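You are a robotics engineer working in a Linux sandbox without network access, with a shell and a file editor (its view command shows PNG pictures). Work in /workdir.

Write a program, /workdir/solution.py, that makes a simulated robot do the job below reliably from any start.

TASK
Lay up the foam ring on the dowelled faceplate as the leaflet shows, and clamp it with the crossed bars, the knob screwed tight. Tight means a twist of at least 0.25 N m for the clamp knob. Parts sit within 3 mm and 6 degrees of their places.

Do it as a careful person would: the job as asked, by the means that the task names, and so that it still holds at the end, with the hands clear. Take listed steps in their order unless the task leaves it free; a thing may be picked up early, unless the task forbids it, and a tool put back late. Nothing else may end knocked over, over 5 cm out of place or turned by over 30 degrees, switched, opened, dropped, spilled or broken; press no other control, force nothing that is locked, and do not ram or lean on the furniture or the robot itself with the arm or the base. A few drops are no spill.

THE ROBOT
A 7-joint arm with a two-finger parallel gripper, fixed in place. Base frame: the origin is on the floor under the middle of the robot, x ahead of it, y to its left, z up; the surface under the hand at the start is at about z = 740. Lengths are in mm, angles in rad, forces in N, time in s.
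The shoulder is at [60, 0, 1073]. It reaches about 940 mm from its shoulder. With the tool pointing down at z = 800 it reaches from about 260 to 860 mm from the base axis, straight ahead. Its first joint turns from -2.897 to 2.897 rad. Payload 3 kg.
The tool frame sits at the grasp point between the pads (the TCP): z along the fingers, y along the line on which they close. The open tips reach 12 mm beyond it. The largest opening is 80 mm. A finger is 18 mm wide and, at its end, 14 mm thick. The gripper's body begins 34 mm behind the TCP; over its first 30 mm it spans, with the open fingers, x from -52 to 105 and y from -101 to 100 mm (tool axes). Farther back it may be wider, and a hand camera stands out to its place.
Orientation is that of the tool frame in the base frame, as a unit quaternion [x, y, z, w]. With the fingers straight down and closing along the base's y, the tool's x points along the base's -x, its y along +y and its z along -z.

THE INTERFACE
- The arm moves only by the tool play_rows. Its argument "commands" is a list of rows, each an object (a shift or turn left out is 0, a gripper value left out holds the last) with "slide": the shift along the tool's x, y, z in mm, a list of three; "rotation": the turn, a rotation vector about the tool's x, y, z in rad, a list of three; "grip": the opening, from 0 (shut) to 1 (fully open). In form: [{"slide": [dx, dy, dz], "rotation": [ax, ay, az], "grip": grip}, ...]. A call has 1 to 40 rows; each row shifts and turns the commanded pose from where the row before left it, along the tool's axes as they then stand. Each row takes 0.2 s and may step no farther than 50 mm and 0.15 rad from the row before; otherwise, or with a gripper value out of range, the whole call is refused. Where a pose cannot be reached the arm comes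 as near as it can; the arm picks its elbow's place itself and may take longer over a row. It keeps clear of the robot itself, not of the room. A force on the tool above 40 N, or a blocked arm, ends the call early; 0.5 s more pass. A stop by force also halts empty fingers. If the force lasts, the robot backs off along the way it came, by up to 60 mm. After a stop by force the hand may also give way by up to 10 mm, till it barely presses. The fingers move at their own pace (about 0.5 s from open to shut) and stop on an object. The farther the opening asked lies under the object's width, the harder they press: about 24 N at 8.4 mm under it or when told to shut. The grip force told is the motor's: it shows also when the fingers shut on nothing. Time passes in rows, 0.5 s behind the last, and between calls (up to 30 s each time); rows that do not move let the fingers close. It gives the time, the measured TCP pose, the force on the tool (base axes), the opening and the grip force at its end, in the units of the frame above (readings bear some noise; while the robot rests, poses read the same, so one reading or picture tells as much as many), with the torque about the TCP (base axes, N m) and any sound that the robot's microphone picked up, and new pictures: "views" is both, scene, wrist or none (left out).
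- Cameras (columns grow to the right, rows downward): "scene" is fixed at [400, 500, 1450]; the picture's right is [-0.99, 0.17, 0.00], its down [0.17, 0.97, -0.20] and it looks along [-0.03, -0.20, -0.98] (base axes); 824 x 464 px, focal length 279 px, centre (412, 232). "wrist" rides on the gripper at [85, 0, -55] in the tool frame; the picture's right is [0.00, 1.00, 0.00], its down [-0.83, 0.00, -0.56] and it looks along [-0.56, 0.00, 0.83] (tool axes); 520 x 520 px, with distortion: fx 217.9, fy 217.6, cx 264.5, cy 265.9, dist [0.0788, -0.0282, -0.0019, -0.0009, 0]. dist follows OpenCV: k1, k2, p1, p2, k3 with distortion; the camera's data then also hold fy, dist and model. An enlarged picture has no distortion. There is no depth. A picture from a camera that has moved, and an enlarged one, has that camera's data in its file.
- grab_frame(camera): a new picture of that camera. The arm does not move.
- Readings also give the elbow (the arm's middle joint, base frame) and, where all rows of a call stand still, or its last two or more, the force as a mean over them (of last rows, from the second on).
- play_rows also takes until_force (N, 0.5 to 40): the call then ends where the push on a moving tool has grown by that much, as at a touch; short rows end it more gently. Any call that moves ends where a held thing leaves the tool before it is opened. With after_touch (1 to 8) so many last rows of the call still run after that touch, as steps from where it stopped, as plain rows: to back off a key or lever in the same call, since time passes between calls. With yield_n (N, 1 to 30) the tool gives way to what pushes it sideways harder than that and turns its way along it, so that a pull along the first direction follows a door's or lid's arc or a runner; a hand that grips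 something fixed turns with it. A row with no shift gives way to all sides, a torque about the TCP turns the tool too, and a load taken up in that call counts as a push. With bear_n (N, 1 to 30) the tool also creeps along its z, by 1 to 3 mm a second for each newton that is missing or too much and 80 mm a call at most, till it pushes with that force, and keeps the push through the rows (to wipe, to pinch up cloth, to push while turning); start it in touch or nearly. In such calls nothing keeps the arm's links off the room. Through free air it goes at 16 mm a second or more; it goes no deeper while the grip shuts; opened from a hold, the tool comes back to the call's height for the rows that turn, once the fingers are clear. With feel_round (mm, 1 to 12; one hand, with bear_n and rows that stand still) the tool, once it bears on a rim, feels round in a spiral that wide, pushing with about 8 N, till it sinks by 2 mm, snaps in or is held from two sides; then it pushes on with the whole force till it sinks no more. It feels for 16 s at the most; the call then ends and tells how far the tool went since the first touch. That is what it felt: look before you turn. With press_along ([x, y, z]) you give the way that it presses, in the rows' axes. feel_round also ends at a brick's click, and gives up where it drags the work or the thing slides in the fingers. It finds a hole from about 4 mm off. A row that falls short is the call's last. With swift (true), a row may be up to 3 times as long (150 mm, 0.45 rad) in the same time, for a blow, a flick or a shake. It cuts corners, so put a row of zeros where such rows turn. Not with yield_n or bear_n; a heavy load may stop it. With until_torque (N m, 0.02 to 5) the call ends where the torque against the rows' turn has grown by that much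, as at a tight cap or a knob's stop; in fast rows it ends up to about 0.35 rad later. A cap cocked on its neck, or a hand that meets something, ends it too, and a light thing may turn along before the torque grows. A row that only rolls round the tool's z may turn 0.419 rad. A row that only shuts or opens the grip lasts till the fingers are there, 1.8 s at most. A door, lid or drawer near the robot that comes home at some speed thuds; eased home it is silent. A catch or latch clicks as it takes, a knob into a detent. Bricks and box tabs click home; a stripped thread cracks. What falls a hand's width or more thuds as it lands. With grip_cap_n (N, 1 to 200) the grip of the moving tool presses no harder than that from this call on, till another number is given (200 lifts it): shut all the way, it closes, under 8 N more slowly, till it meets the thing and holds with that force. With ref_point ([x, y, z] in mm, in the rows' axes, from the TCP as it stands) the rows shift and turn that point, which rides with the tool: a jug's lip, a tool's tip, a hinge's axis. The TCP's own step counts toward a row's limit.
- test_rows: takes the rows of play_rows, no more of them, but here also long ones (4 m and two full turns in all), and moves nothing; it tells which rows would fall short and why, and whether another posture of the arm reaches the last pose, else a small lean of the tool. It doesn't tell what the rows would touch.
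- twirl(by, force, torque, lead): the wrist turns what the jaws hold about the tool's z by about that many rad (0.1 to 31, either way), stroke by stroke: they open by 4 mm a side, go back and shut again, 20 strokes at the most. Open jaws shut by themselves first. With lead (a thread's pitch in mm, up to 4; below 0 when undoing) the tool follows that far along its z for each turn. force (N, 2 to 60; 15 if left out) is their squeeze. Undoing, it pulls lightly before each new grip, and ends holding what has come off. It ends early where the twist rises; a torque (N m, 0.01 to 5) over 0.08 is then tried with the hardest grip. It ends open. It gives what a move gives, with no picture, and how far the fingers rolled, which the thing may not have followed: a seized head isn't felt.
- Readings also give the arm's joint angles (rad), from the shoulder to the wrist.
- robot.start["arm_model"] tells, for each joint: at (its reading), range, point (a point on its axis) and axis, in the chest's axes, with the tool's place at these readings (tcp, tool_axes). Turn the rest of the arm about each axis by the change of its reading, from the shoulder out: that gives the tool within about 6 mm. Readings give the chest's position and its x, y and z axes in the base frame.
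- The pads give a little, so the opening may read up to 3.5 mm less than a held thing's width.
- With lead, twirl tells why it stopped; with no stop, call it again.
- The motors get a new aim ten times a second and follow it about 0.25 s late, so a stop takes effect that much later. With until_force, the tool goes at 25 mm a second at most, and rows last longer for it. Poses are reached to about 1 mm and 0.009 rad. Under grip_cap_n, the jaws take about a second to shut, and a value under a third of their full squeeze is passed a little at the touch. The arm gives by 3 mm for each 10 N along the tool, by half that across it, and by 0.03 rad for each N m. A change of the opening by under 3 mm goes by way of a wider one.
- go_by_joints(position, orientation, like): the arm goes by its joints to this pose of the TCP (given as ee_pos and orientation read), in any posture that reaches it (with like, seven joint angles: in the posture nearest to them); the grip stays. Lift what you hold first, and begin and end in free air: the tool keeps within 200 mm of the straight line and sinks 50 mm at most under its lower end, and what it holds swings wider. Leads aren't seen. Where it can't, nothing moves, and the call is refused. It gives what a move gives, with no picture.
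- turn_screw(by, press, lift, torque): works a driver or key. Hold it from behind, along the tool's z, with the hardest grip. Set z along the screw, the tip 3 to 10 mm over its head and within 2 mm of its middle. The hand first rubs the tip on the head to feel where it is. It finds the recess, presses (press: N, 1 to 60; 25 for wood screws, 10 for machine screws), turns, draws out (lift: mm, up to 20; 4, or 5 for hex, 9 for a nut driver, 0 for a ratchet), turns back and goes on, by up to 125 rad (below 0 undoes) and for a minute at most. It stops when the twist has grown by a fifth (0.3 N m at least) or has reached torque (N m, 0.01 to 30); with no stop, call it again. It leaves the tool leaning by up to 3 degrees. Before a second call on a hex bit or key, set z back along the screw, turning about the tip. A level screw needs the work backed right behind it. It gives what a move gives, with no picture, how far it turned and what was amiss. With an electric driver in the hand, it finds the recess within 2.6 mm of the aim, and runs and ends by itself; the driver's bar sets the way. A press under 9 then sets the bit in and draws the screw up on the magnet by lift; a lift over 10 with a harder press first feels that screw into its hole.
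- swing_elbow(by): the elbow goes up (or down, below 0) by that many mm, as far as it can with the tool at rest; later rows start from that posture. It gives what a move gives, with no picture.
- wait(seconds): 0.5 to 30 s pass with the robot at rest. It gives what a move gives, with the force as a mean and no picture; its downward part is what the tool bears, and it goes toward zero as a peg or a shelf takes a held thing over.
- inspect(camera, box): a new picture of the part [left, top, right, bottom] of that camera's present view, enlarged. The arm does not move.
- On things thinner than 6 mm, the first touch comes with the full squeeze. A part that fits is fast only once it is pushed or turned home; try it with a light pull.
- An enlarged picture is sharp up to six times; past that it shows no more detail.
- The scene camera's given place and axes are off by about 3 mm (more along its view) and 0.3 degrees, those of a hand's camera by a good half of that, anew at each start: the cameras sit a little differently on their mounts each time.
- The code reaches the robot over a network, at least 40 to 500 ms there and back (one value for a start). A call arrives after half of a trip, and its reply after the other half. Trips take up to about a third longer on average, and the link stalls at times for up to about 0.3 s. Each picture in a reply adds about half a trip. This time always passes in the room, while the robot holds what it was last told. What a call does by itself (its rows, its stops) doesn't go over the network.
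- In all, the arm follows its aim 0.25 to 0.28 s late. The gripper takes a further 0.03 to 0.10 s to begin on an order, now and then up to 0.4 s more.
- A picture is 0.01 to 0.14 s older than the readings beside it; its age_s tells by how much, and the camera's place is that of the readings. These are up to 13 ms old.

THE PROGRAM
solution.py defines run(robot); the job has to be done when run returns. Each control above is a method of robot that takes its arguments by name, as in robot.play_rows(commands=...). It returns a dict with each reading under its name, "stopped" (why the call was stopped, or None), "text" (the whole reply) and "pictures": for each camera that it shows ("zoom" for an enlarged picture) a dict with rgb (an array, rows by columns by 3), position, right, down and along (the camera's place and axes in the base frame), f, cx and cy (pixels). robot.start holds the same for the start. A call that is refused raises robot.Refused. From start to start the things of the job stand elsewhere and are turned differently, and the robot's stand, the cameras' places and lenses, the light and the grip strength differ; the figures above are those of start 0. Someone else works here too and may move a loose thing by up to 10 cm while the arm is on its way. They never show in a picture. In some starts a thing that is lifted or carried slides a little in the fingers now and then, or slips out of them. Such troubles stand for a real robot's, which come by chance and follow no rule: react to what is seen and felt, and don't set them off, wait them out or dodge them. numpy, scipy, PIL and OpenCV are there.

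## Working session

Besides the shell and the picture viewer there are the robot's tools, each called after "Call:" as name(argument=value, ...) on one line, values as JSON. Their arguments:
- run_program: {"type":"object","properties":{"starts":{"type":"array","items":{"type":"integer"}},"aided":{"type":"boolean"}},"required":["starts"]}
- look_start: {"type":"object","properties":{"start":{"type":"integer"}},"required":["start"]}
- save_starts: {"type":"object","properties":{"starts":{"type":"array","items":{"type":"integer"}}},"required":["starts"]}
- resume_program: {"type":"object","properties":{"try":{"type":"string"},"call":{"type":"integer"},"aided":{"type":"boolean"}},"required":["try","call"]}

Start 0 reads:
t: 0.0
ee_pos: [237.0, 355.5, 1045.1]
orientation: [0.0, 1.0, 0.0, 0.0]
force: [-0.5, -0.9, 0.3]
ft_torque: [0.01, -0.03, 0.0]
opening: 79.9
grip_force: 0.0
joint angles: [1.087, -0.431, 0.019, 2.585, 0.01, 0.988, 1.101]
elbow: [33.6, -52.9, 1393.7]
chest position: [0.1, 0.1, 1072.9]
chest axes: [[1.0, 0.0, 0.0], [0.0, 1.0, 0.0], [0.0, 0.0, 1.0]]
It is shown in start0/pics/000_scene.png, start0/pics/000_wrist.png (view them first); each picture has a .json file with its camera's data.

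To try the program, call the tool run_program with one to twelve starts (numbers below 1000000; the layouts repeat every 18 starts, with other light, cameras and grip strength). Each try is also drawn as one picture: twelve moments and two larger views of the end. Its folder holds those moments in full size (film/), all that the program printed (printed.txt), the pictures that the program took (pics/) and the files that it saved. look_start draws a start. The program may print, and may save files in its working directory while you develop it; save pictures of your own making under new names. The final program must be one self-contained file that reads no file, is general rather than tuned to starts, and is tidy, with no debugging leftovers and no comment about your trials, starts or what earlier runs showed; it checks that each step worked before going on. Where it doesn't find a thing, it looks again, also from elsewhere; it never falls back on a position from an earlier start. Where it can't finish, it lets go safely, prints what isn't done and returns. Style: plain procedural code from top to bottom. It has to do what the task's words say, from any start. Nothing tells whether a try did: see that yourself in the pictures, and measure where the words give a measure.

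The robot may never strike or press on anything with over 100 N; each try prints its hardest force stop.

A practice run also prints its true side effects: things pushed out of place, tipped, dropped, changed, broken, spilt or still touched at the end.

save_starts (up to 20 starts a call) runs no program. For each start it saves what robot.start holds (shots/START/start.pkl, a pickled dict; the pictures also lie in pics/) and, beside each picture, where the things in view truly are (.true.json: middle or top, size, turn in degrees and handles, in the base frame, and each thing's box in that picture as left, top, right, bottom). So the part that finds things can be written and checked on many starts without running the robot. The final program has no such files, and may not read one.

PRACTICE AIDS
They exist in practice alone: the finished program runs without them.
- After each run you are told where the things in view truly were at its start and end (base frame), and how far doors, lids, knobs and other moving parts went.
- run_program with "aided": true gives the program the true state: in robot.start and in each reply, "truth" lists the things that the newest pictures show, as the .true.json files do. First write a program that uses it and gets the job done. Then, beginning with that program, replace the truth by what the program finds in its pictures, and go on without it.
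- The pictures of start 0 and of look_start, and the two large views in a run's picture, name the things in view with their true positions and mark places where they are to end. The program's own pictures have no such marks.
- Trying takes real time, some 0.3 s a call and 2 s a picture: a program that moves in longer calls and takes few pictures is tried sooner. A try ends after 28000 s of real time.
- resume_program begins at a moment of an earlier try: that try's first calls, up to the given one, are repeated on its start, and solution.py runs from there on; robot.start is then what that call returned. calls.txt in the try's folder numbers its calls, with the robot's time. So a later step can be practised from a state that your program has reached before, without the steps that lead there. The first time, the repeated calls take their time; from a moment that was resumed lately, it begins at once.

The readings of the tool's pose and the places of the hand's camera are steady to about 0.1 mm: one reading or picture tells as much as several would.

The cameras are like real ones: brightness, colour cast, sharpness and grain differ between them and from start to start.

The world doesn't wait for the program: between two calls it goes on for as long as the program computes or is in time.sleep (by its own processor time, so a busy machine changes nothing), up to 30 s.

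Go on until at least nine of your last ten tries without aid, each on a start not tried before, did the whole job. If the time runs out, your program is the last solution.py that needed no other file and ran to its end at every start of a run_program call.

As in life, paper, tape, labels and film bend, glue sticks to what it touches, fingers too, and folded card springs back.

```bash
cd /workdir; ls -laR . | head -50; cat start0/pics/*.json; nproc; free -g
```

```text
.:
total 16
drwxr-xr-x  4 agent agent 4096 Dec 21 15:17 .
drwxr-xr-x 22 root  root  4096 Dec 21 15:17 ..
drwxr-xr-x  2 agent agent 4096 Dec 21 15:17 pics
drwxr-xr-x  3 agent agent 4096 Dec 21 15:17 start0

./pics:
total 8
drwxr-xr-x 2 agent agent 4096 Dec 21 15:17 .
drwxr-xr-x 4 agent agent 4096 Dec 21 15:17 ..

./start0:
total 12
drwxr-xr-x 3 agent agent 4096 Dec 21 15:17 .
drwxr-xr-x 4 agent agent 4096 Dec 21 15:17 ..
drwxr-xr-x 2 agent agent 4096 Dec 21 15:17 pics

./start0/pics:
total 816
drwxr-xr-x 2 agent agent   4096 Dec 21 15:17 .
drwxr-xr-x 3 agent agent   4096 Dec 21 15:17 ..
-rw-r--r-- 1 agent agent    195 Jan  1  1970 000_scene.json
-rw-r--r-- 1 agent agent 487574 Jan  1  1970 000_scene.png
-rw-r--r-- 1 agent agent    271 Jan  1  1970 000_wrist.json
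-rw-r--r-- 1 agent agent 326303 Jan  1  1970 000_wrist.png
{"position": [400.0, 500.0, 1450.0], "right": [-0.9852, 0.1715, 0.0], "down": [0.168, 0.9652, -0.2005], "along": [-0.0344, -0.1975, -0.9797], "f": 279.1, "cx": 412.0, "cy": 232.0, "age_s": 0.014}{"position": [152.3, 354.5, 1100.4], "right": [0.0005, 1.0, 0.0003], "down": [0.8267, -0.0006, 0.5627], "along": [0.5627, -0.0, -0.8267], "f": 217.9, "cx": 264.5, "cy": 265.9, "fy": 217.6, "dist": [0.0788, -0.0282, -0.0019, -0.0009, 0], "model": "radial", "age_s": 0.024}2
               total        used        free      shared  buff/cache   available
Mem:               3           0           3           0           0           3
Swap:              0           0           0
```

View /workdir/start0/pics/000_scene.png

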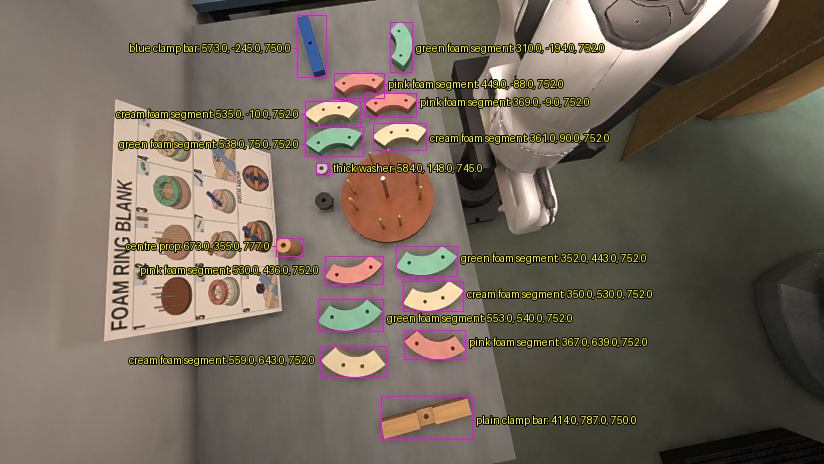

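View /workdir/start0/pics/000_wrist.png

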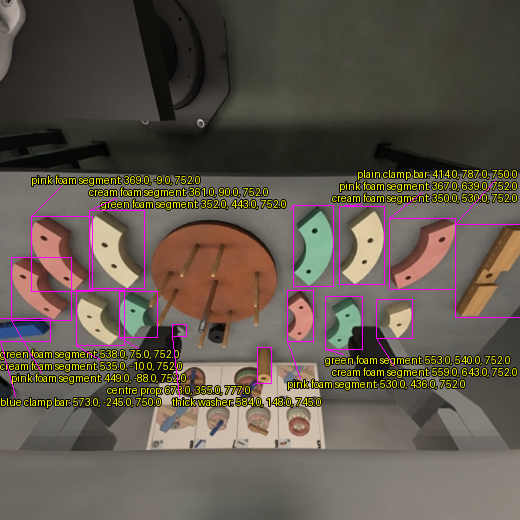

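Call:
save_starts(starts=[0,1,2,3,4,5,6,7,8,9,10,11,12,13,14,15,16,17])

```text
shots/0: start.pkl, pics/000_scene.true.json, pics/000_wrist.true.json
shots/1: start.pkl, pics/000_scene.true.json, pics/000_wrist.true.json
shots/2: start.pkl, pics/000_scene.true.json, pics/000_wrist.true.json
shots/3: start.pkl, pics/000_scene.true.json, pics/000_wrist.true.json
shots/4: start.pkl, pics/000_scene.true.json, pics/000_wrist.true.json
shots/5: start.pkl, pics/000_scene.true.json, pics/000_wrist.true.json
shots/6: start.pkl, pics/000_scene.true.json, pics/000_wrist.true.json
shots/7: start.pkl, pics/000_scene.true.json, pics/000_wrist.true.json
shots/8: start.pkl, pics/000_scene.true.json, pics/000_wrist.true.json
shots/9: start.pkl, pics/000_scene.true.json, pics/000_wrist.true.json
shots/10: start.pkl, pics/000_scene.true.json, pics/000_wrist.true.json
shots/11: start.pkl, pics/000_scene.true.json, pics/000_wrist.true.json
shots/12: start.pkl, pics/000_scene.true.json, pics/000_wrist.true.json
shots/13: start.pkl, pics/000_scene.true.json, pics/000_wrist.true.json
shots/14: start.pkl, pics/000_scene.true.json, pics/000_wrist.true.json
shots/15: start.pkl, pics/000_scene.true.json, pics/000_wrist.true.json
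shots/16: start.pkl, pics/000_scene.true.json, pics/000_wrist.true.json
shots/17: start.pkl, pics/000_scene.true.json, pics/000_wrist.true.json
```

```bash
cd /workdir; ls -R shots | head -30; cat shots/0/pics/*scene*.true.json; python3 -c "
import pickle
d=pickle.load(open('shots/0/start.pkl','rb'))
for k,v in d.items():
    if k!='pictures': print(k, v)
"
```

```text
shots:
0
1
10
11
12
13
14
15
16
17
2
3
4
5
6
7
8
9

shots/0:
pics
start.pkl

shots/0/pics:
000_scene.json
000_scene.png
000_scene.true.json
000_wrist.json
000_wrist.png
{"time_s": 0.0, "things": [{"name": "green foam segment", "centre": [352.0, 443.0, 752.0], "size": [154.0, 64.0, 25.0], "yaw": 0.0, "tilt": 0, "foot_top_z": [740.0, 765.0], "box": [396, 246, 457, 276]}, {"name": "green foam segment", "centre": [553.0, 540.0, 752.0], "size": [154.0, 64.0, 25.0], "yaw": -1.0, "tilt": 0, "foot_top_z": [740.0, 765.0], "box": [318, 299, 383, 331]}, {"name": "green foam segment", "centre": [310.0, -194.0, 752.0], "size": [154.0, 64.0, 25.0], "yaw": 85.0, "tilt": 0, "foot_top_z": [740.0, 765.0], "box": [390, 22, 412, 72]}, {"name": "green foam segment", "centre": [538.0, 75.0, 752.0], "size": [154.0, 64.0, 25.0], "yaw": -179.0, "tilt": 0, "foot_top_z": [740.0, 765.0], "box": [305, 127, 363, 156]}, {"name": "cream foam segment", "centre": [350.0, 530.0, 752.0], "size": [148.0, 60.0, 25.0], "yaw": 2.0, "tilt": 0, "foot_top_z": [740.0, 765.0], "box": [403, 281, 463, 311]}, {"name": "cream foam segment", "centre": [559.0, 643.0, 752.0], "size": [148.0, 60.0, 25.0], "yaw": -13.0, "tilt": 0, "foot_top_z": [740.0, 765.0], "box": [321, 346, 386, 377]}, {"name": "cream foam segment", "centre": [361.0, 90.0, 752.0], "size": [148.0, 60.0, 25.0], "yaw": 179.0, "tilt": 0, "foot_top_z": [740.0, 765.0], "box": [373, 123, 426,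 150]}, {"name": "cream foam segment", "centre": [535.0, -10.0, 752.0], "size": [148.0, 60.0, 25.0], "yaw": 179.0, "tilt": 0, "foot_top_z": [740.0, 765.0], "box": [305, 101, 360, 127]}, {"name": "pink foam segment", "centre": [367.0, 639.0, 752.0], "size": [142.0, 56.0, 25.0], "yaw": -17.0, "tilt": 0, "foot_top_z": [740.0, 765.0], "box": [404, 330, 465, 359]}, {"name": "pink foam segment", "centre": [530.0, 436.0, 752.0], "size": [142.0, 56.0, 25.0], "yaw": 3.0, "tilt": 0, "foot_top_z": [740.0, 765.0], "box": [325, 256, 383, 284]}, {"name": "pink foam segment", "centre": [369.0, -9.0, 752.0], "size": [142.0, 56.0, 25.0], "yaw": 176.0, "tilt": 0, "foot_top_z": [740.0, 765.0], "box": [365, 93, 416, 117]}, {"name": "pink foam segment", "centre": [449.0, -88.0, 752.0], "size": [142.0, 56.0, 25.0], "yaw": 178.0, "tilt": 0, "foot_top_z": [740.0, 765.0], "box": [334, 73, 384, 98]}, {"name": "centre prop", "centre": [673.0, 355.0, 777.0], "size": [34.0, 34.0, 75.0], "yaw": -169.0, "tilt": 0, "foot_top_z": [740.0, 815.0], "box": [276, 238, 303, 256]}, {"name": "plain clamp bar", "centre": [414.0, 787.0, 750.0], "size": [200.0, 34.0, 20.0], "yaw": -176.0, "tilt": 0, "foot_top_z": [740.0, 760.0], "box": [381, 396, 472, 439]}, {"name": "blue clamp bar", "centre": [573.0, -245.0, 750.0], "size": [200.0, 34.0, 20.0], "yaw": -82.0, "tilt": 0, "foot_top_z": [740.0, 760.0], "box": [297, 15, 326, 77]}, {"name": "thick washer", "centre": [584.0, 148.0, 745.0], "size": [32.0, 32.0, 10.0], "yaw": -115.0, "tilt": 0, "foot_top_z": [740.0, 750.0], "box": [316, 163, 329, 175]}]}stopped None
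text t: 0.0
ee_pos: [237.0, 355.5, 1045.1]
orientation: [0.0, 1.0, 0.0, 0.0]
force: [-0.5, -0.9, 0.3]
ft_torque: [0.01, -0.03, 0.0]
opening: 79.9
grip_force: 0.0
joint angles: [1.087, -0.431, 0.019, 2.585, 0.01, 0.988, 1.101]
elbow: [33.6, -52.9, 1393.7]
chest position: [0.1, 0.1, 1072.9]
chest axes: [[1.0, 0.0, 0.0], [0.0, 1.0, 0.0], [0.0, 0.0, 1.0]]
t 0.0
ee_pos [237.0, 355.5, 1045.1]
orientation [0.0, 1.0, 0.0, 0.0]
force [-0.5, -0.9, 0.3]
ft_torque [0.01, -0.03, 0.0]
opening 79.9
grip_force 0.0
joint angles [1.087, -0.431, 0.019, 2.585, 0.01, 0.988, 1.101]
elbow [33.6, -52.9, 1393.7]
chest position [0.1, 0.1, 1072.9]
chest axes [[1.0, 0.0, 0.0], [0.0, 1.0, 0.0], [0.0, 0.0, 1.0]]
arm_model {'at': [1.08821, -0.43127, 0.0199, 2.58501, 0.00995, 0.98786, 1.10078], 'range': [[-2.86234, 2.86234], [-1.72788, 1.72788], [-2.86234, 2.86234], [0.10472, 3.03687], [-2.86234, 2.86234], [-0.57596, 3.12414], [-3.64774, 2.07694]], 'point': [[60.0, 0.0, 0.0], [60.0, 0.0, 0.0], [-1.3, -117.0, 287.1], [32.0, -49.9, 321.5], [197.1, 276.8, 179.0], [197.1, 276.8, 179.0], [236.9, 355.3, 72.0]], 'axis': [[0.0, 0.0, 1.0], [-0.8858, 0.4641, 0.0], [-0.194, -0.3703, 0.9084], [-0.894, 0.448, -0.0083], [0.3781, 0.7443, -0.5505], [-0.8915, 0.4529, 0.0], [0.0, 0.0, -1.0]], 'slides': [False, False, False, False, False, False, False], 'tcp': [236.9, 355.3, -28.0], 'tool_axes': [[-1.0, 0.0001, 0.0], [0.0001, 1.0, 0.0], [0.0, 0.0, -1.0]]}
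```

```bash
cd /workdir; python3 -c "
from PIL import Image
ims=[Image.open(f'shots/{i}/pics/000_scene.png') for i in range(18)]
for k in range(3):
    W=Image.new('RGB',(824*2,464*3))
    for j in range(6):
        W.paste(ims[k*6+j],((j%2)*824,(j//2)*464))
    W.save(f'pics/sheet{k}.png')
"
for i in $(seq 0 17); do python3 -c "
import pickle
d=pickle.load(open('shots/$i/start.pkl','rb'))
p=d['pictures']
print($i,d['ee_pos'],d['chest position'],d['joint angles'],p['scene']['position'],p['scene']['f'],p['wrist']['f'],p['wrist'].get('dist'))
"; done
```

```text
0 [237.0, 355.5, 1045.1] [0.1, 0.1, 1072.9] [1.087, -0.431, 0.019, 2.585, 0.01, 0.988, 1.101] [ 400.  500. 1450.] 279.1 217.9 [ 0.0788 -0.0282 -0.0019 -0.0009  0.    ]
1 [373.0, 310.0, 1045.6] [0.0, 0.1, 1073.0] [0.777, -0.291, 0.003, 2.456, 0.002, 0.976, 0.78] [ 400. -650. 1450.] 264.6 217.9 [ 0.0788 -0.0282 -0.0019 -0.0009  0.    ]
2 [400.8, 88.8, 1062.4] [-0.1, -0.1, 1073.1] [0.246, -0.607, 0.009, 2.676, 0.005, 1.075, 0.25] [ 400. -650. 1290.] 248.8 217.9 [ 0.0788 -0.0282 -0.0019 -0.0009  0.    ]
3 [291.4, 437.7, 1003.0] [-0.0, 0.1, 1073.0] [1.072, -0.07, 0.012, 2.34, 0.002, 0.871, 1.084] [ 220. -500. 1450.] 365.0 217.9 [ 0.0788 -0.0282 -0.0019 -0.0009  0.    ]
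4 [555.7, 12.3, 1068.6] [0.0, 0.1, 1073.0] [0.016, -0.148, 0.009, 2.248, 0.002, 1.044, 0.024] [  50. -500. 1290.] 315.0 217.9 [ 0.0788 -0.0282 -0.0019 -0.0009  0.    ]
5 [400.1, 30.1, 1080.4] [-0.1, -0.1, 1073.0] [0.133, -0.665, -0.04, 2.665, -0.026, 1.141, 0.112] [ 220. -500. 1290.] 293.1 217.9 [ 0.0788 -0.0282 -0.0019 -0.0009  0.    ]
6 [426.5, -96.4, 1015.7] [-0.0, 0.1, 1073.0] [-0.232, -0.449, -0.024, 2.681, -0.014, 0.909, -0.246] [ 400. -650. 1290.] 280.1 217.9 [ 0.0788 -0.0282 -0.0019 -0.0009  0.    ]
7 [558.0, -26.0, 1052.6] [-0.1, 0.1, 1073.0] [-0.005, -0.124, -0.045, 2.264, -0.007, 1.002, -0.047] [ 220. -500. 1450.] 307.8 217.9 [ 0.0788 -0.0282 -0.0019 -0.0009  0.    ]
8 [490.9, -115.1, 1080.6] [-0.1, 0.0, 1072.9] [-0.138, -0.314, -0.115, 2.382, -0.04, 1.072, -0.229] [  50.  500. 1290.] 248.8 217.9 [ 0.0788 -0.0282 -0.0019 -0.0009  0.    ]
9 [522.8, -84.7, 1091.1] [0.0, -0.1, 1073.1] [-0.077, -0.246, -0.098, 2.29, -0.028, 1.098, -0.159] [ 400. -500. 1290.] 282.9 217.9 [ 0.0788 -0.0282 -0.0019 -0.0009  0.    ]
10 [476.6, 87.8, 1003.2] [-0.0, -0.0, 1073.0] [0.208, -0.274, 0.0, 2.56, 0.0, 0.857, 0.208] [ 400.  650. 1290.] 253.1 217.9 [ 0.0788 -0.0282 -0.0019 -0.0009  0.    ]
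11 [354.1, 163.0, 1093.3] [0.0, 0.0, 1072.8] [0.468, -0.693, 0.033, 2.651, 0.023, 1.185, 0.485] [ 220. -500. 1450.] 248.8 217.9 [ 0.0788 -0.0282 -0.0019 -0.0009  0.    ]
12 [384.7, -158.2, 1013.9] [0.0, 0.0, 1073.0] [-0.291, -0.515, -0.164, 2.733, -0.101, 0.92, -0.374] [  50. -650. 1290.] 248.8 217.9 [ 0.0788 -0.0282 -0.0019 -0.0009  0.    ]
13 [420.3, 102.7, 1017.3] [-0.0, 0.2, 1072.9] [0.262, -0.466, 0.016, 2.691, 0.009, 0.918, 0.271] [  50.  650. 1450.] 276.5 217.9 [ 0.0788 -0.0282 -0.0019 -0.0009  0.    ]
14 [484.7, -23.1, 994.9] [-0.0, 0.0, 1072.8] [-0.03, -0.262, -0.024, 2.573, -0.009, 0.833, -0.049] [  50.  500. 1450.] 348.5 217.9 [ 0.0788 -0.0282 -0.0019 -0.0009  0.    ]
15 [100.8, 361.2, 1055.7] [-0.0, 0.1, 1072.9] [1.326, -0.564, 0.126, 2.656, 0.077, 1.047, 1.395] [ 220. -500. 1450.] 290.9 217.9 [ 0.0788 -0.0282 -0.0019 -0.0009  0.    ]
16 [371.0, -174.7, 1025.4] [0.0, -0.0, 1073.1] [-0.377, -0.548, -0.134, 2.726, -0.086, 0.96, -0.445] [ 400. -500. 1450.] 309.3 217.9 [ 0.0788 -0.0282 -0.0019 -0.0009  0.    ]
17 [449.9, 290.4, 984.7] [-0.0, -0.0, 1073.1] [0.625, -0.065, 0.014, 2.388, 0.002, 0.819, 0.639] [ 400. -500. 1450.] 248.8 217.9 [ 0.0788 -0.0282 -0.0019 -0.0009  0.    ]
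```

View /workdir/pics/sheet0.png

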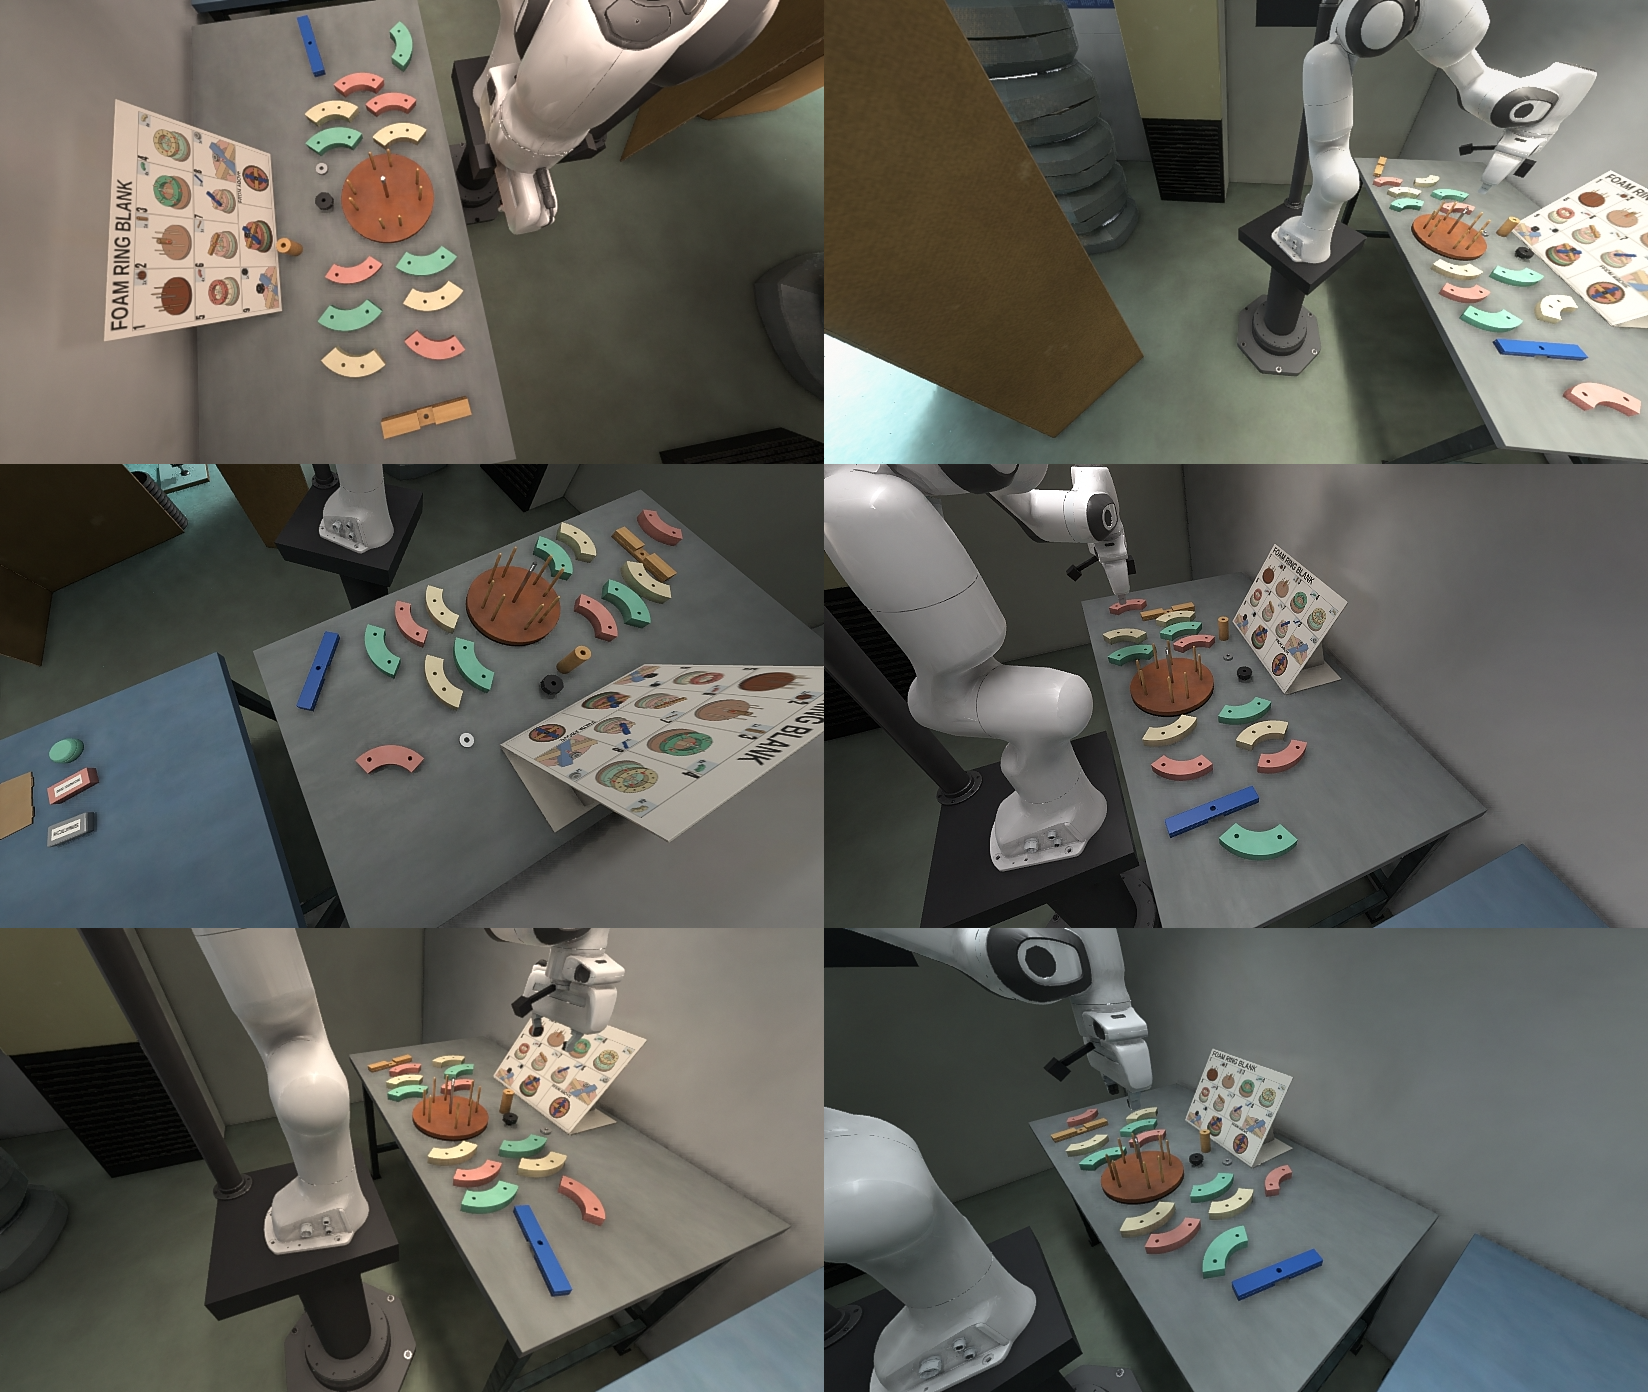

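View /workdir/pics/sheet1.png

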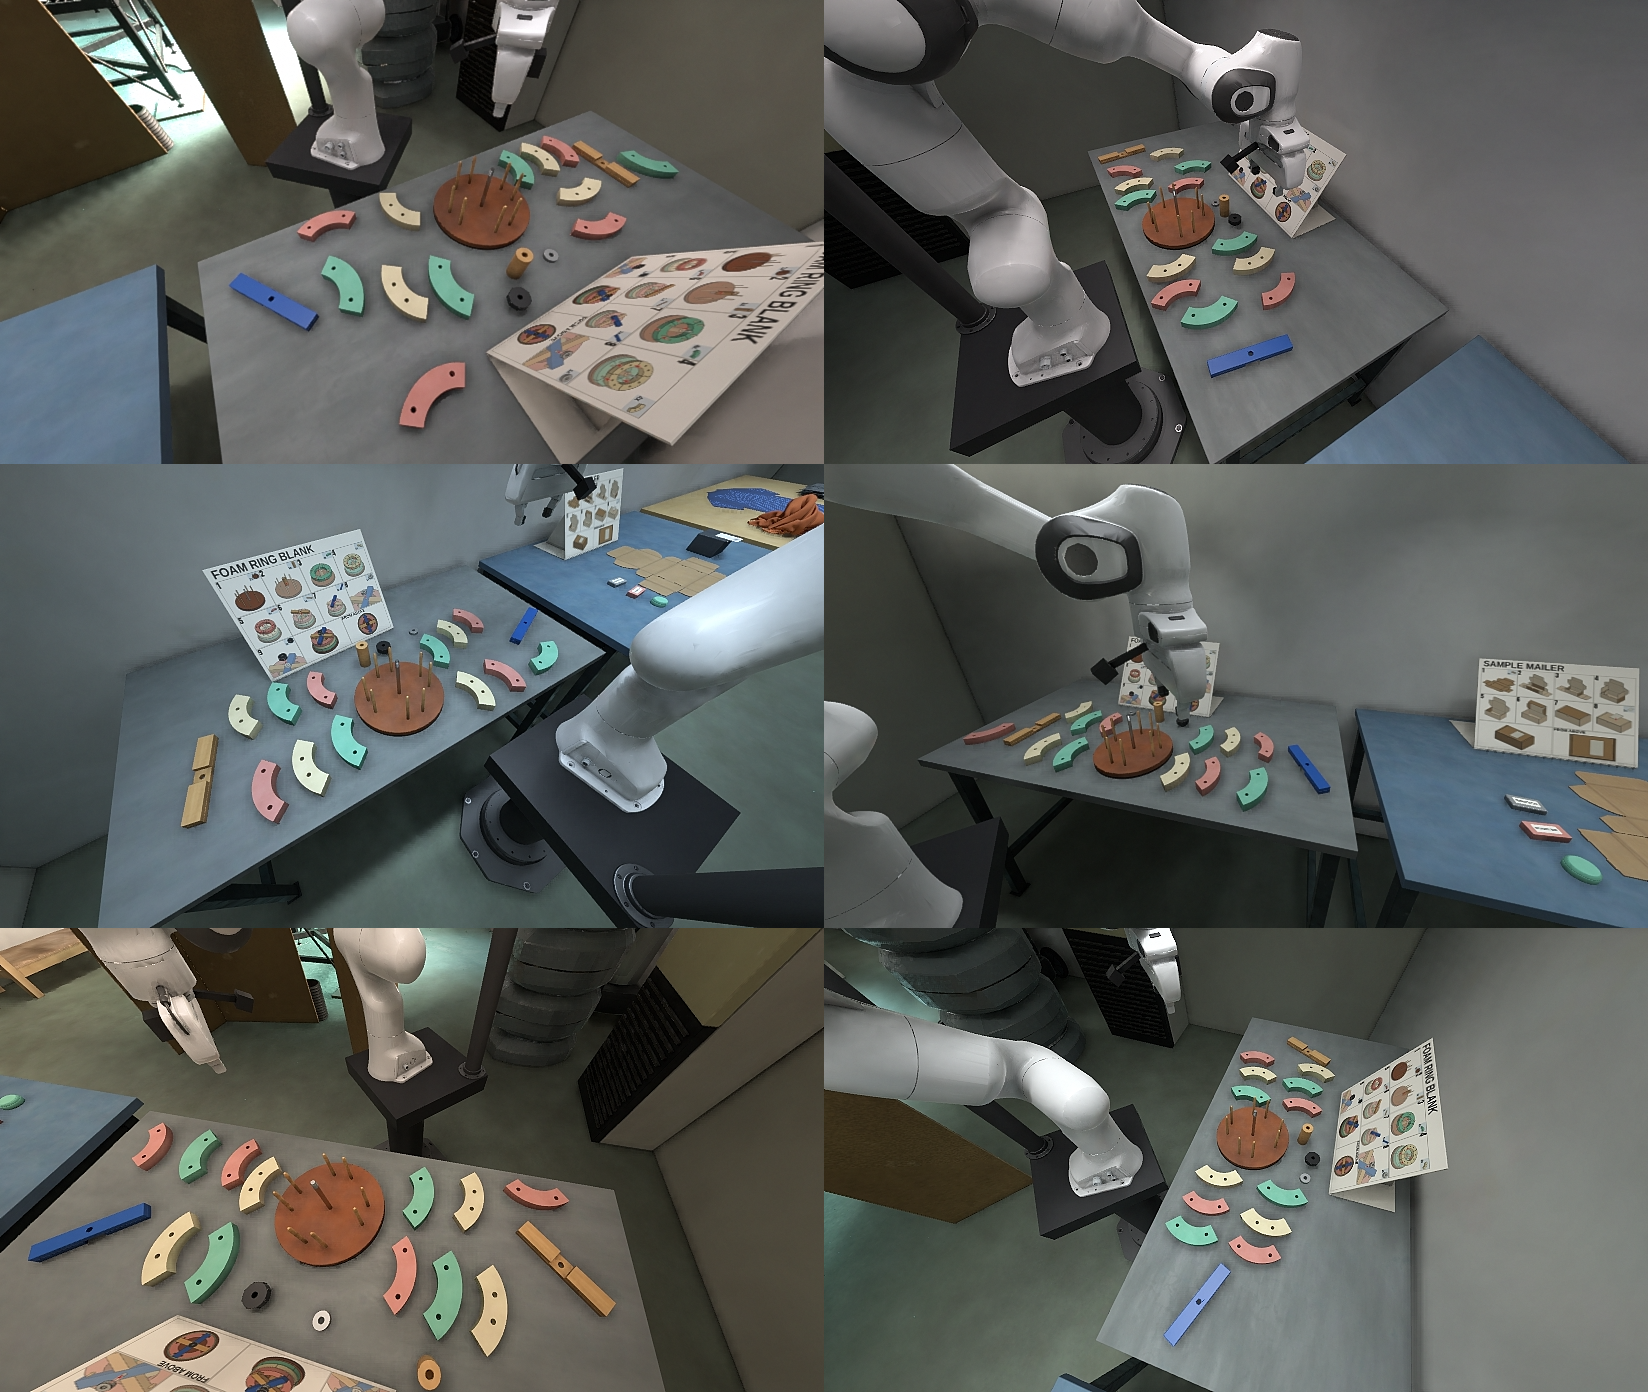

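View /workdir/pics/sheet2.png

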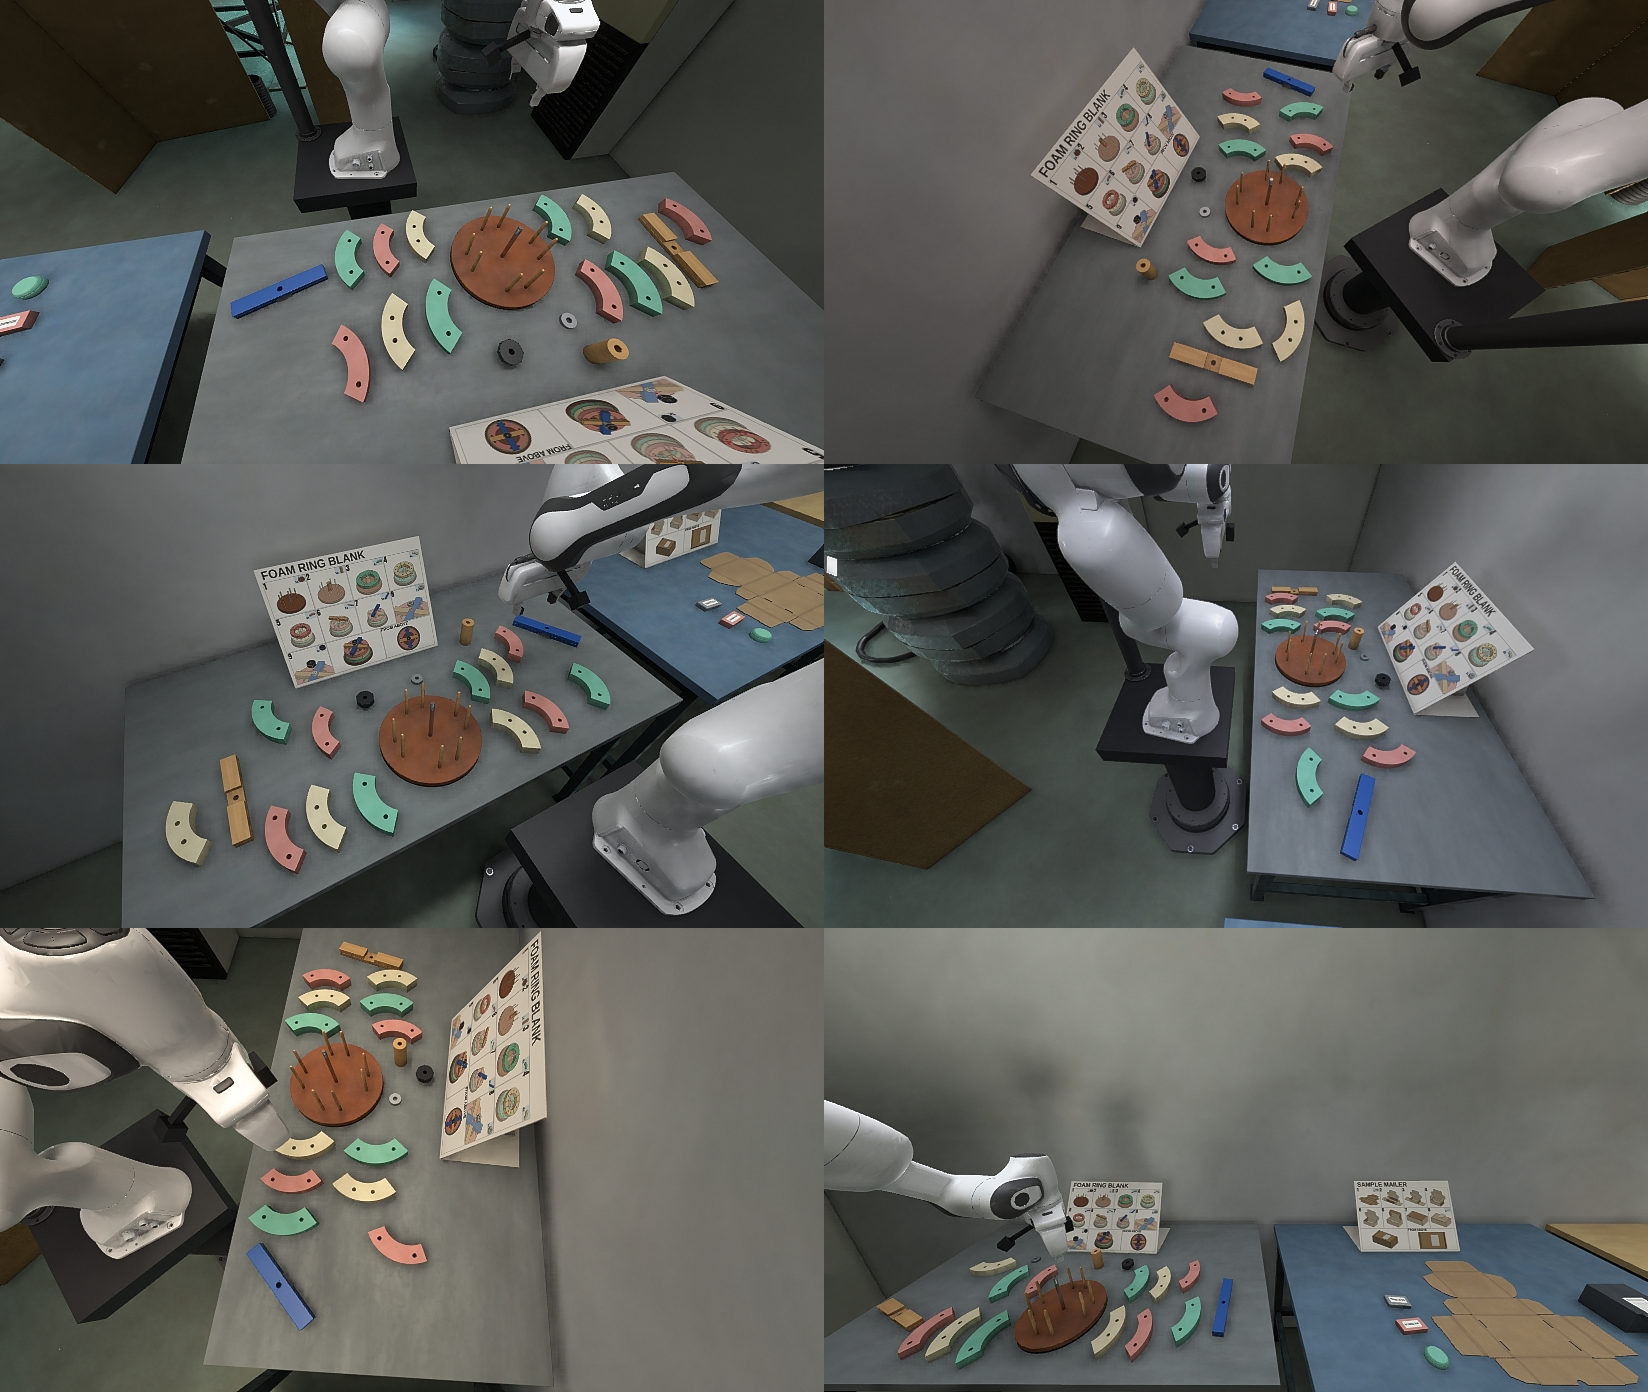

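```bash
cd /workdir; python3 -c "
import json,pickle,numpy as np
for i in range(18):
    t={}
    for c in ['scene','wrist']:
        for th in json.load(open(f'shots/{i}/pics/000_{c}.true.json'))['things']:
            t[(th['name'],tuple(th.get('centre',[])))]=th
    print(i,len(t),'; '.join(f\"{k[0].split()[0][:2]}{k[0].split()[1][0]} {k[1][0]:.0f},{k[1][1]:.0f},{v['yaw']:.0f}\" for k,v in t.items()))
print(set(k[0] for k in t), [v['foot_top_z'] for v in t.values()])
d=pickle.load(open('shots/0/start.pkl','rb'))
print({k:(v if k!='rgb' else v.shape) for k,v in d['pictures']['wrist'].items()})
"; python3 -c "import cv2,scipy,numpy;print(cv2.__version__,scipy.__version__,numpy.__version__)"; python3 -c "import matplotlib"; python3 --version
```

```text
0 16 grf 352,443,0; grf 553,540,-1; grf 310,-194,85; grf 538,75,-179; crf 350,530,2; crf 559,643,-13; crf 361,90,179; crf 535,-10,179; pif 367,639,-17; pif 530,436,3; pif 369,-9,176; pif 449,-88,178; cep 673,355,-169; plc 414,787,-176; blc 573,-245,-82; thw 584,148,-115
1 16 grf 172,521,57; grf 265,745,41; grf 573,154,-138; grf 581,401,-136; crf 120,608,44; crf 148,790,-112; crf 445,279,-144; crf 684,342,74; pif 27,639,50; pif 323,658,48; pif 495,198,-135; pif 797,113,43; cep 494,632,64; plc -75,762,-71; blc 682,152,45; thw 449,581,-96
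2 16 grf 598,43,-47; grf 800,-58,-46; grf 234,-383,134; grf 454,-353,134; crf 655,124,-44; crf 846,30,140; crf 340,-222,132; crf 397,-418,135; pif 884,257,140; pif 729,-126,-47; pif 277,-288,136; pif 341,-621,19; cep 671,-287,-141; plc 842,139,-44; blc 110,-474,95; thw 486,-531,17
3 16 grf 295,503,-2; grf 480,577,1; grf 393,-212,155; grf 519,126,178; crf 292,618,-19; crf 485,662,-2; crf 315,136,-174; crf 525,35,0; pif 343,819,2; pif 496,487,-5; pif 308,17,158; pif 537,-50,-174; cep 605,492,-3; plc 473,727,-1; blc 336,-113,0; thw 575,381,-171
4 16 grf 399,451,-3; grf 650,545,13; grf 400,-94,-179; grf 590,42,178; crf 417,538,0; crf 656,651,-4; crf 392,83,178; crf 589,-41,178; pif 455,636,5; pif 585,433,3; pif 415,-13,-177; pif 595,-172,-95; cep 661,237,-92; plc 421,726,-166; blc 425,-240,75; thw 712,93,-18
5 16 grf 413,376,0; grf 594,497,0; grf 479,-168,15; grf 591,24,180; crf 402,491,-174; crf 653,588,6; crf 395,29,179; crf 588,-65,177; pif 460,727,-161; pif 582,401,-3; pif 415,-59,175; pif 755,-73,17; cep 703,213,162; plc 419,633,4; blc 528,-285,163; thw 711,105,-112
6 16 grf 525,28,-54; grf 889,152,162; grf 200,-440,-41; grf 409,-384,133; crf 587,92,-43; crf 693,-22,-138; crf 248,-217,150; crf 322,-424,143; pif 647,148,-45; pif 730,-131,-150; pif 95,-304,41; pif 422,-581,54; cep 542,-306,137; plc 771,130,-43; blc 73,-511,169; thw 619,-242,-20
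7 16 grf 326,443,3; grf 592,545,-16; grf 363,-106,174; grf 536,78,173; crf 343,530,-1; crf 533,694,-10; crf 329,77,180; crf 553,-12,-177; pif 335,643,-30; pif 519,440,-7; pif 310,-9,2; pif 560,-134,-160; cep 578,233,5; plc 360,793,-174; blc 400,-248,-10; thw 575,299,86
8 16 grf 366,483,-3; grf 560,585,4; grf 312,-139,114; grf 514,126,175; crf 350,580,2; crf 570,680,2; crf 325,126,-177; crf 553,31,-177; pif 346,668,-3; pif 551,486,4; pif 325,17,-170; pif 581,-60,-172; cep 590,333,-64; plc 454,788,-13; blc 460,-213,-64; thw 640,128,84
9 16 grf 327,391,53; grf 391,578,43; grf 736,-31,-145; grf 718,251,-136; crf 252,468,51; crf 375,685,-132; crf 584,139,-136; crf 793,189,-128; pif 92,666,-165; pif 463,517,57; pif 657,75,-132; pif 870,107,-115; cep 636,472,-124; plc 222,636,42; blc 920,-38,73; thw 553,583,36
10 16 grf 248,460,47; grf 320,648,43; grf 654,53,-124; grf 671,348,52; crf 158,532,41; crf 266,714,43; crf 547,222,-135; crf 742,269,-131; pif 21,606,-49; pif 370,576,49; pif 571,136,-134; pif 746,-45,62; cep 413,723,83; plc 92,740,95; blc 880,138,-5; thw 534,561,37
11 16 grf 561,49,-48; grf 754,-2,-47; grf 181,-314,136; grf 458,-333,135; crf 636,128,-42; crf 845,39,-51; crf 317,-199,141; crf 371,-385,134; pif 679,210,-40; pif 699,-82,-46; pif 247,-259,138; pif 309,-435,138; cep 627,-197,-17; plc 892,155,107; blc 134,-476,24; thw 554,-318,-137
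12 16 grf 488,-336,-91; grf 580,-532,-88; grf -47,-354,90; grf 136,-522,88; crf 593,-353,-96; crf 662,-535,-92; crf 129,-321,92; crf 40,-535,89; pif 825,-405,-86; pif 496,-535,-92; pif 41,-345,91; pif -51,-576,-77; cep 413,-650,174; plc 743,-471,-88; blc -200,-404,-164; thw 397,-583,106
13 16 grf 172,444,50; grf 247,651,45; grf 622,73,-113; grf 574,335,-127; crf 42,505,129; crf 101,628,43; crf 439,211,-134; crf 681,289,-133; pif 23,785,47; pif 310,579,40; pif 489,127,-138; pif 780,221,50; cep 335,744,88; plc 67,697,45; blc 773,25,-152; thw 432,539,-174
14 16 grf 332,441,8; grf 635,586,14; grf 372,-192,172; grf 523,77,-179; crf 349,541,2; crf 442,790,11; crf 346,71,-167; crf 535,-10,179; pif 346,625,4; pif 545,476,-9; pif 357,-31,-172; pif 598,-104,169; cep 674,1,117; plc 474,694,-1; blc 598,-241,-148; thw 602,201,-126
15 16 grf 326,438,3; grf 544,527,-4; grf 377,-173,85; grf 536,84,-178; crf 356,539,4; crf 597,631,-17; crf 359,79,169; crf 537,-19,179; pif 333,631,3; pif 520,443,1; pif 325,-22,175; pif 591,-104,-172; cep 586,349,-179; plc 393,702,-179; blc 485,-257,67; thw 616,291,-129
16 16 grf 615,151,-47; grf 814,67,-44; grf 246,-245,134; grf 505,-258,138; crf 693,198,-43; crf 886,125,-45; crf 385,-129,145; crf 427,-309,131; pif 745,258,-47; pif 778,-22,-52; pif 313,-182,136; pif 397,-458,113; cep 724,-97,-138; plc 902,244,-64; blc 163,-350,-90; thw 636,-176,134
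17 16 grf 251,367,46; grf 320,578,43; grf 691,4,-150; grf 647,251,-136; crf 191,445,47; crf 282,725,152; crf 513,134,-140; crf 704,188,-134; pif 134,509,49; pif 401,507,44; pif 571,65,-134; pif 800,144,-148; cep 577,454,-36; plc 63,661,-66; blc 804,-30,38; thw 405,676,-148
{'plain clamp bar', 'thick washer', 'cream foam segment', 'blue clamp bar', 'green foam segment', 'pink foam segment', 'centre prop'} [[740.0, 765.0], [740.0, 765.0], [740.0, 765.0], [740.0, 765.0], [740.0, 765.0], [740.0, 765.0], [740.0, 765.0], [740.0, 765.0], [740.0, 765.0], [740.0, 765.0], [740.0, 765.0], [740.0, 765.0], [740.0, 815.0], [740.0, 760.0], [740.0, 760.0], [740.0, 750.0]]
{'position': array([ 152.3,  354.5, 1100.4]), 'right': array([5.e-04, 1.e+00, 3.e-04]), 'down': array([ 8.267e-01, -6.000e-04,  5.627e-01]), 'along': array([ 0.5627, -0.    , -0.8267]), 'f': 217.9, 'cx': 264.5, 'cy': 265.9, 'fy': 217.6, 'dist': array([ 0.0788, -0.0282, -0.0019, -0.0009,  0.    ]), 'model': 'radial', 'age_s': 0.024, 'rgb': (520, 520, 3)}
4.12.0 1.16.1 2.3.5
Python 3.13.15Traceback (most recent call last):
  File "<string>", line 1, in <module>
    import matplotlib
ModuleNotFoundError: No module named 'matplotlib'
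```

Call:
look_start(start=14)

```text
t: 0.0
ee_pos: [484.7, -23.1, 994.9]
orientation: [0.0, 1.0, 0.0, 0.0]
force: [-0.5, 0.5, 0.5]
ft_torque: [-0.01, -0.01, 0.03]
opening: 79.9
grip_force: 0.1
joint angles: [-0.03, -0.262, -0.024, 2.573, -0.009, 0.833, -0.049]
elbow: [60.0, -0.3, 1399.0]
chest position: [-0.0, 0.0, 1072.8]
chest axes: [[1.0, 0.0, 0.0], [0.0, 1.0, 0.0], [0.0, 0.0, 1.0]]
pictures: runs/002_start14/pics/000_scene.png, runs/002_start14/pics/000_wrist.png
```

View /workdir/runs/002_start14/pics/000_scene.png

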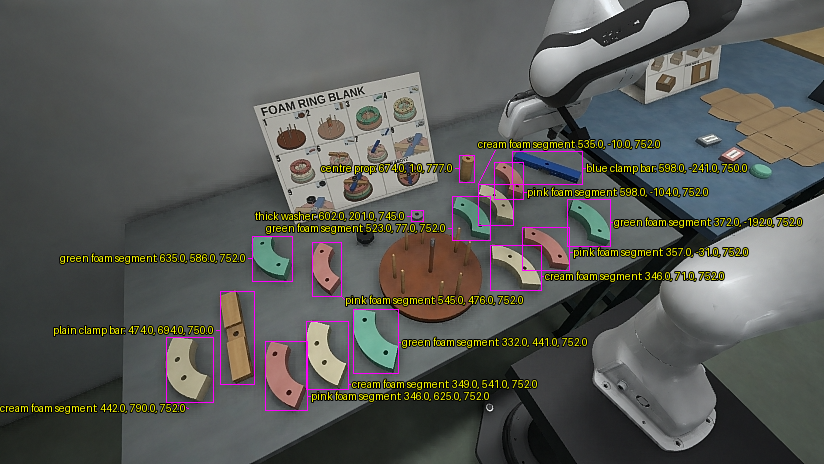

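```bash
cd /workdir; cat > solution.py <<'EOF'
import numpy as np, pickle
from scipy.spatial.transform import Rotation as Rot

def run(robot):
    st = {'r': robot.start}
    log = []
    def pose():
        r = st['r']
        return np.array(r['ee_pos'], float), Rot.from_quat(r['orientation'])
    def down(yaw, pitch=0.0):
        return Rot.from_euler('z', yaw) * Rot.from_quat([0, 1, 0, 0]) * Rot.from_euler('y', pitch)
    def move(p, R, views=None, grip=None):
        p0, R0 = pose()
        p = np.array(p, float)
        rv = (R0.inv() * R).as_rotvec()
        n = int(max(1, np.ceil(np.linalg.norm(p - p0) / 40), np.ceil(np.linalg.norm(rv) / 0.14)))
        rows = []
        for i in range(n):
            Ri = R0 * Rot.from_rotvec(rv * i / n)
            rows.append({'slide': Ri.inv().apply((p - p0) / n).tolist(), 'rotation': (rv / n).tolist()})
        rows.append({'slide': [0, 0, 0]})
        kw = {'views': views} if views else {}
        st['r'] = robot.play_rows(commands=rows, **kw)
        print(st['r']['text'])
        log.append(st['r'])
    print(robot.start.get('truth'))
    # leaflet
    r = robot.inspect(camera='scene', box=[240, 60, 460, 230]); log.append(r); print(r['text'])
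    move([600, 230, 1000], down(0, -0.3), 'wrist')
    for box in ([60,130,460,520],[100,180,270,350],[250,180,420,350],[100,300,270,470],[250,300,420,470]):
        r = robot.inspect(camera='wrist', box=box); log.append(r); print(r['text'])
    move([430, 260, 960], down(0, 0.0), 'wrist')
    r = robot.inspect(camera='wrist', box=[130,130,390,390]); log.append(r)
    move([450, 260, 950], down(0, 0.6), 'wrist')
    r = robot.inspect(camera='wrist', box=[130,130,390,390]); log.append(r)
    pickle.dump(log, open('log.pkl', 'wb'))
EOF
```

```text
(no output)
```

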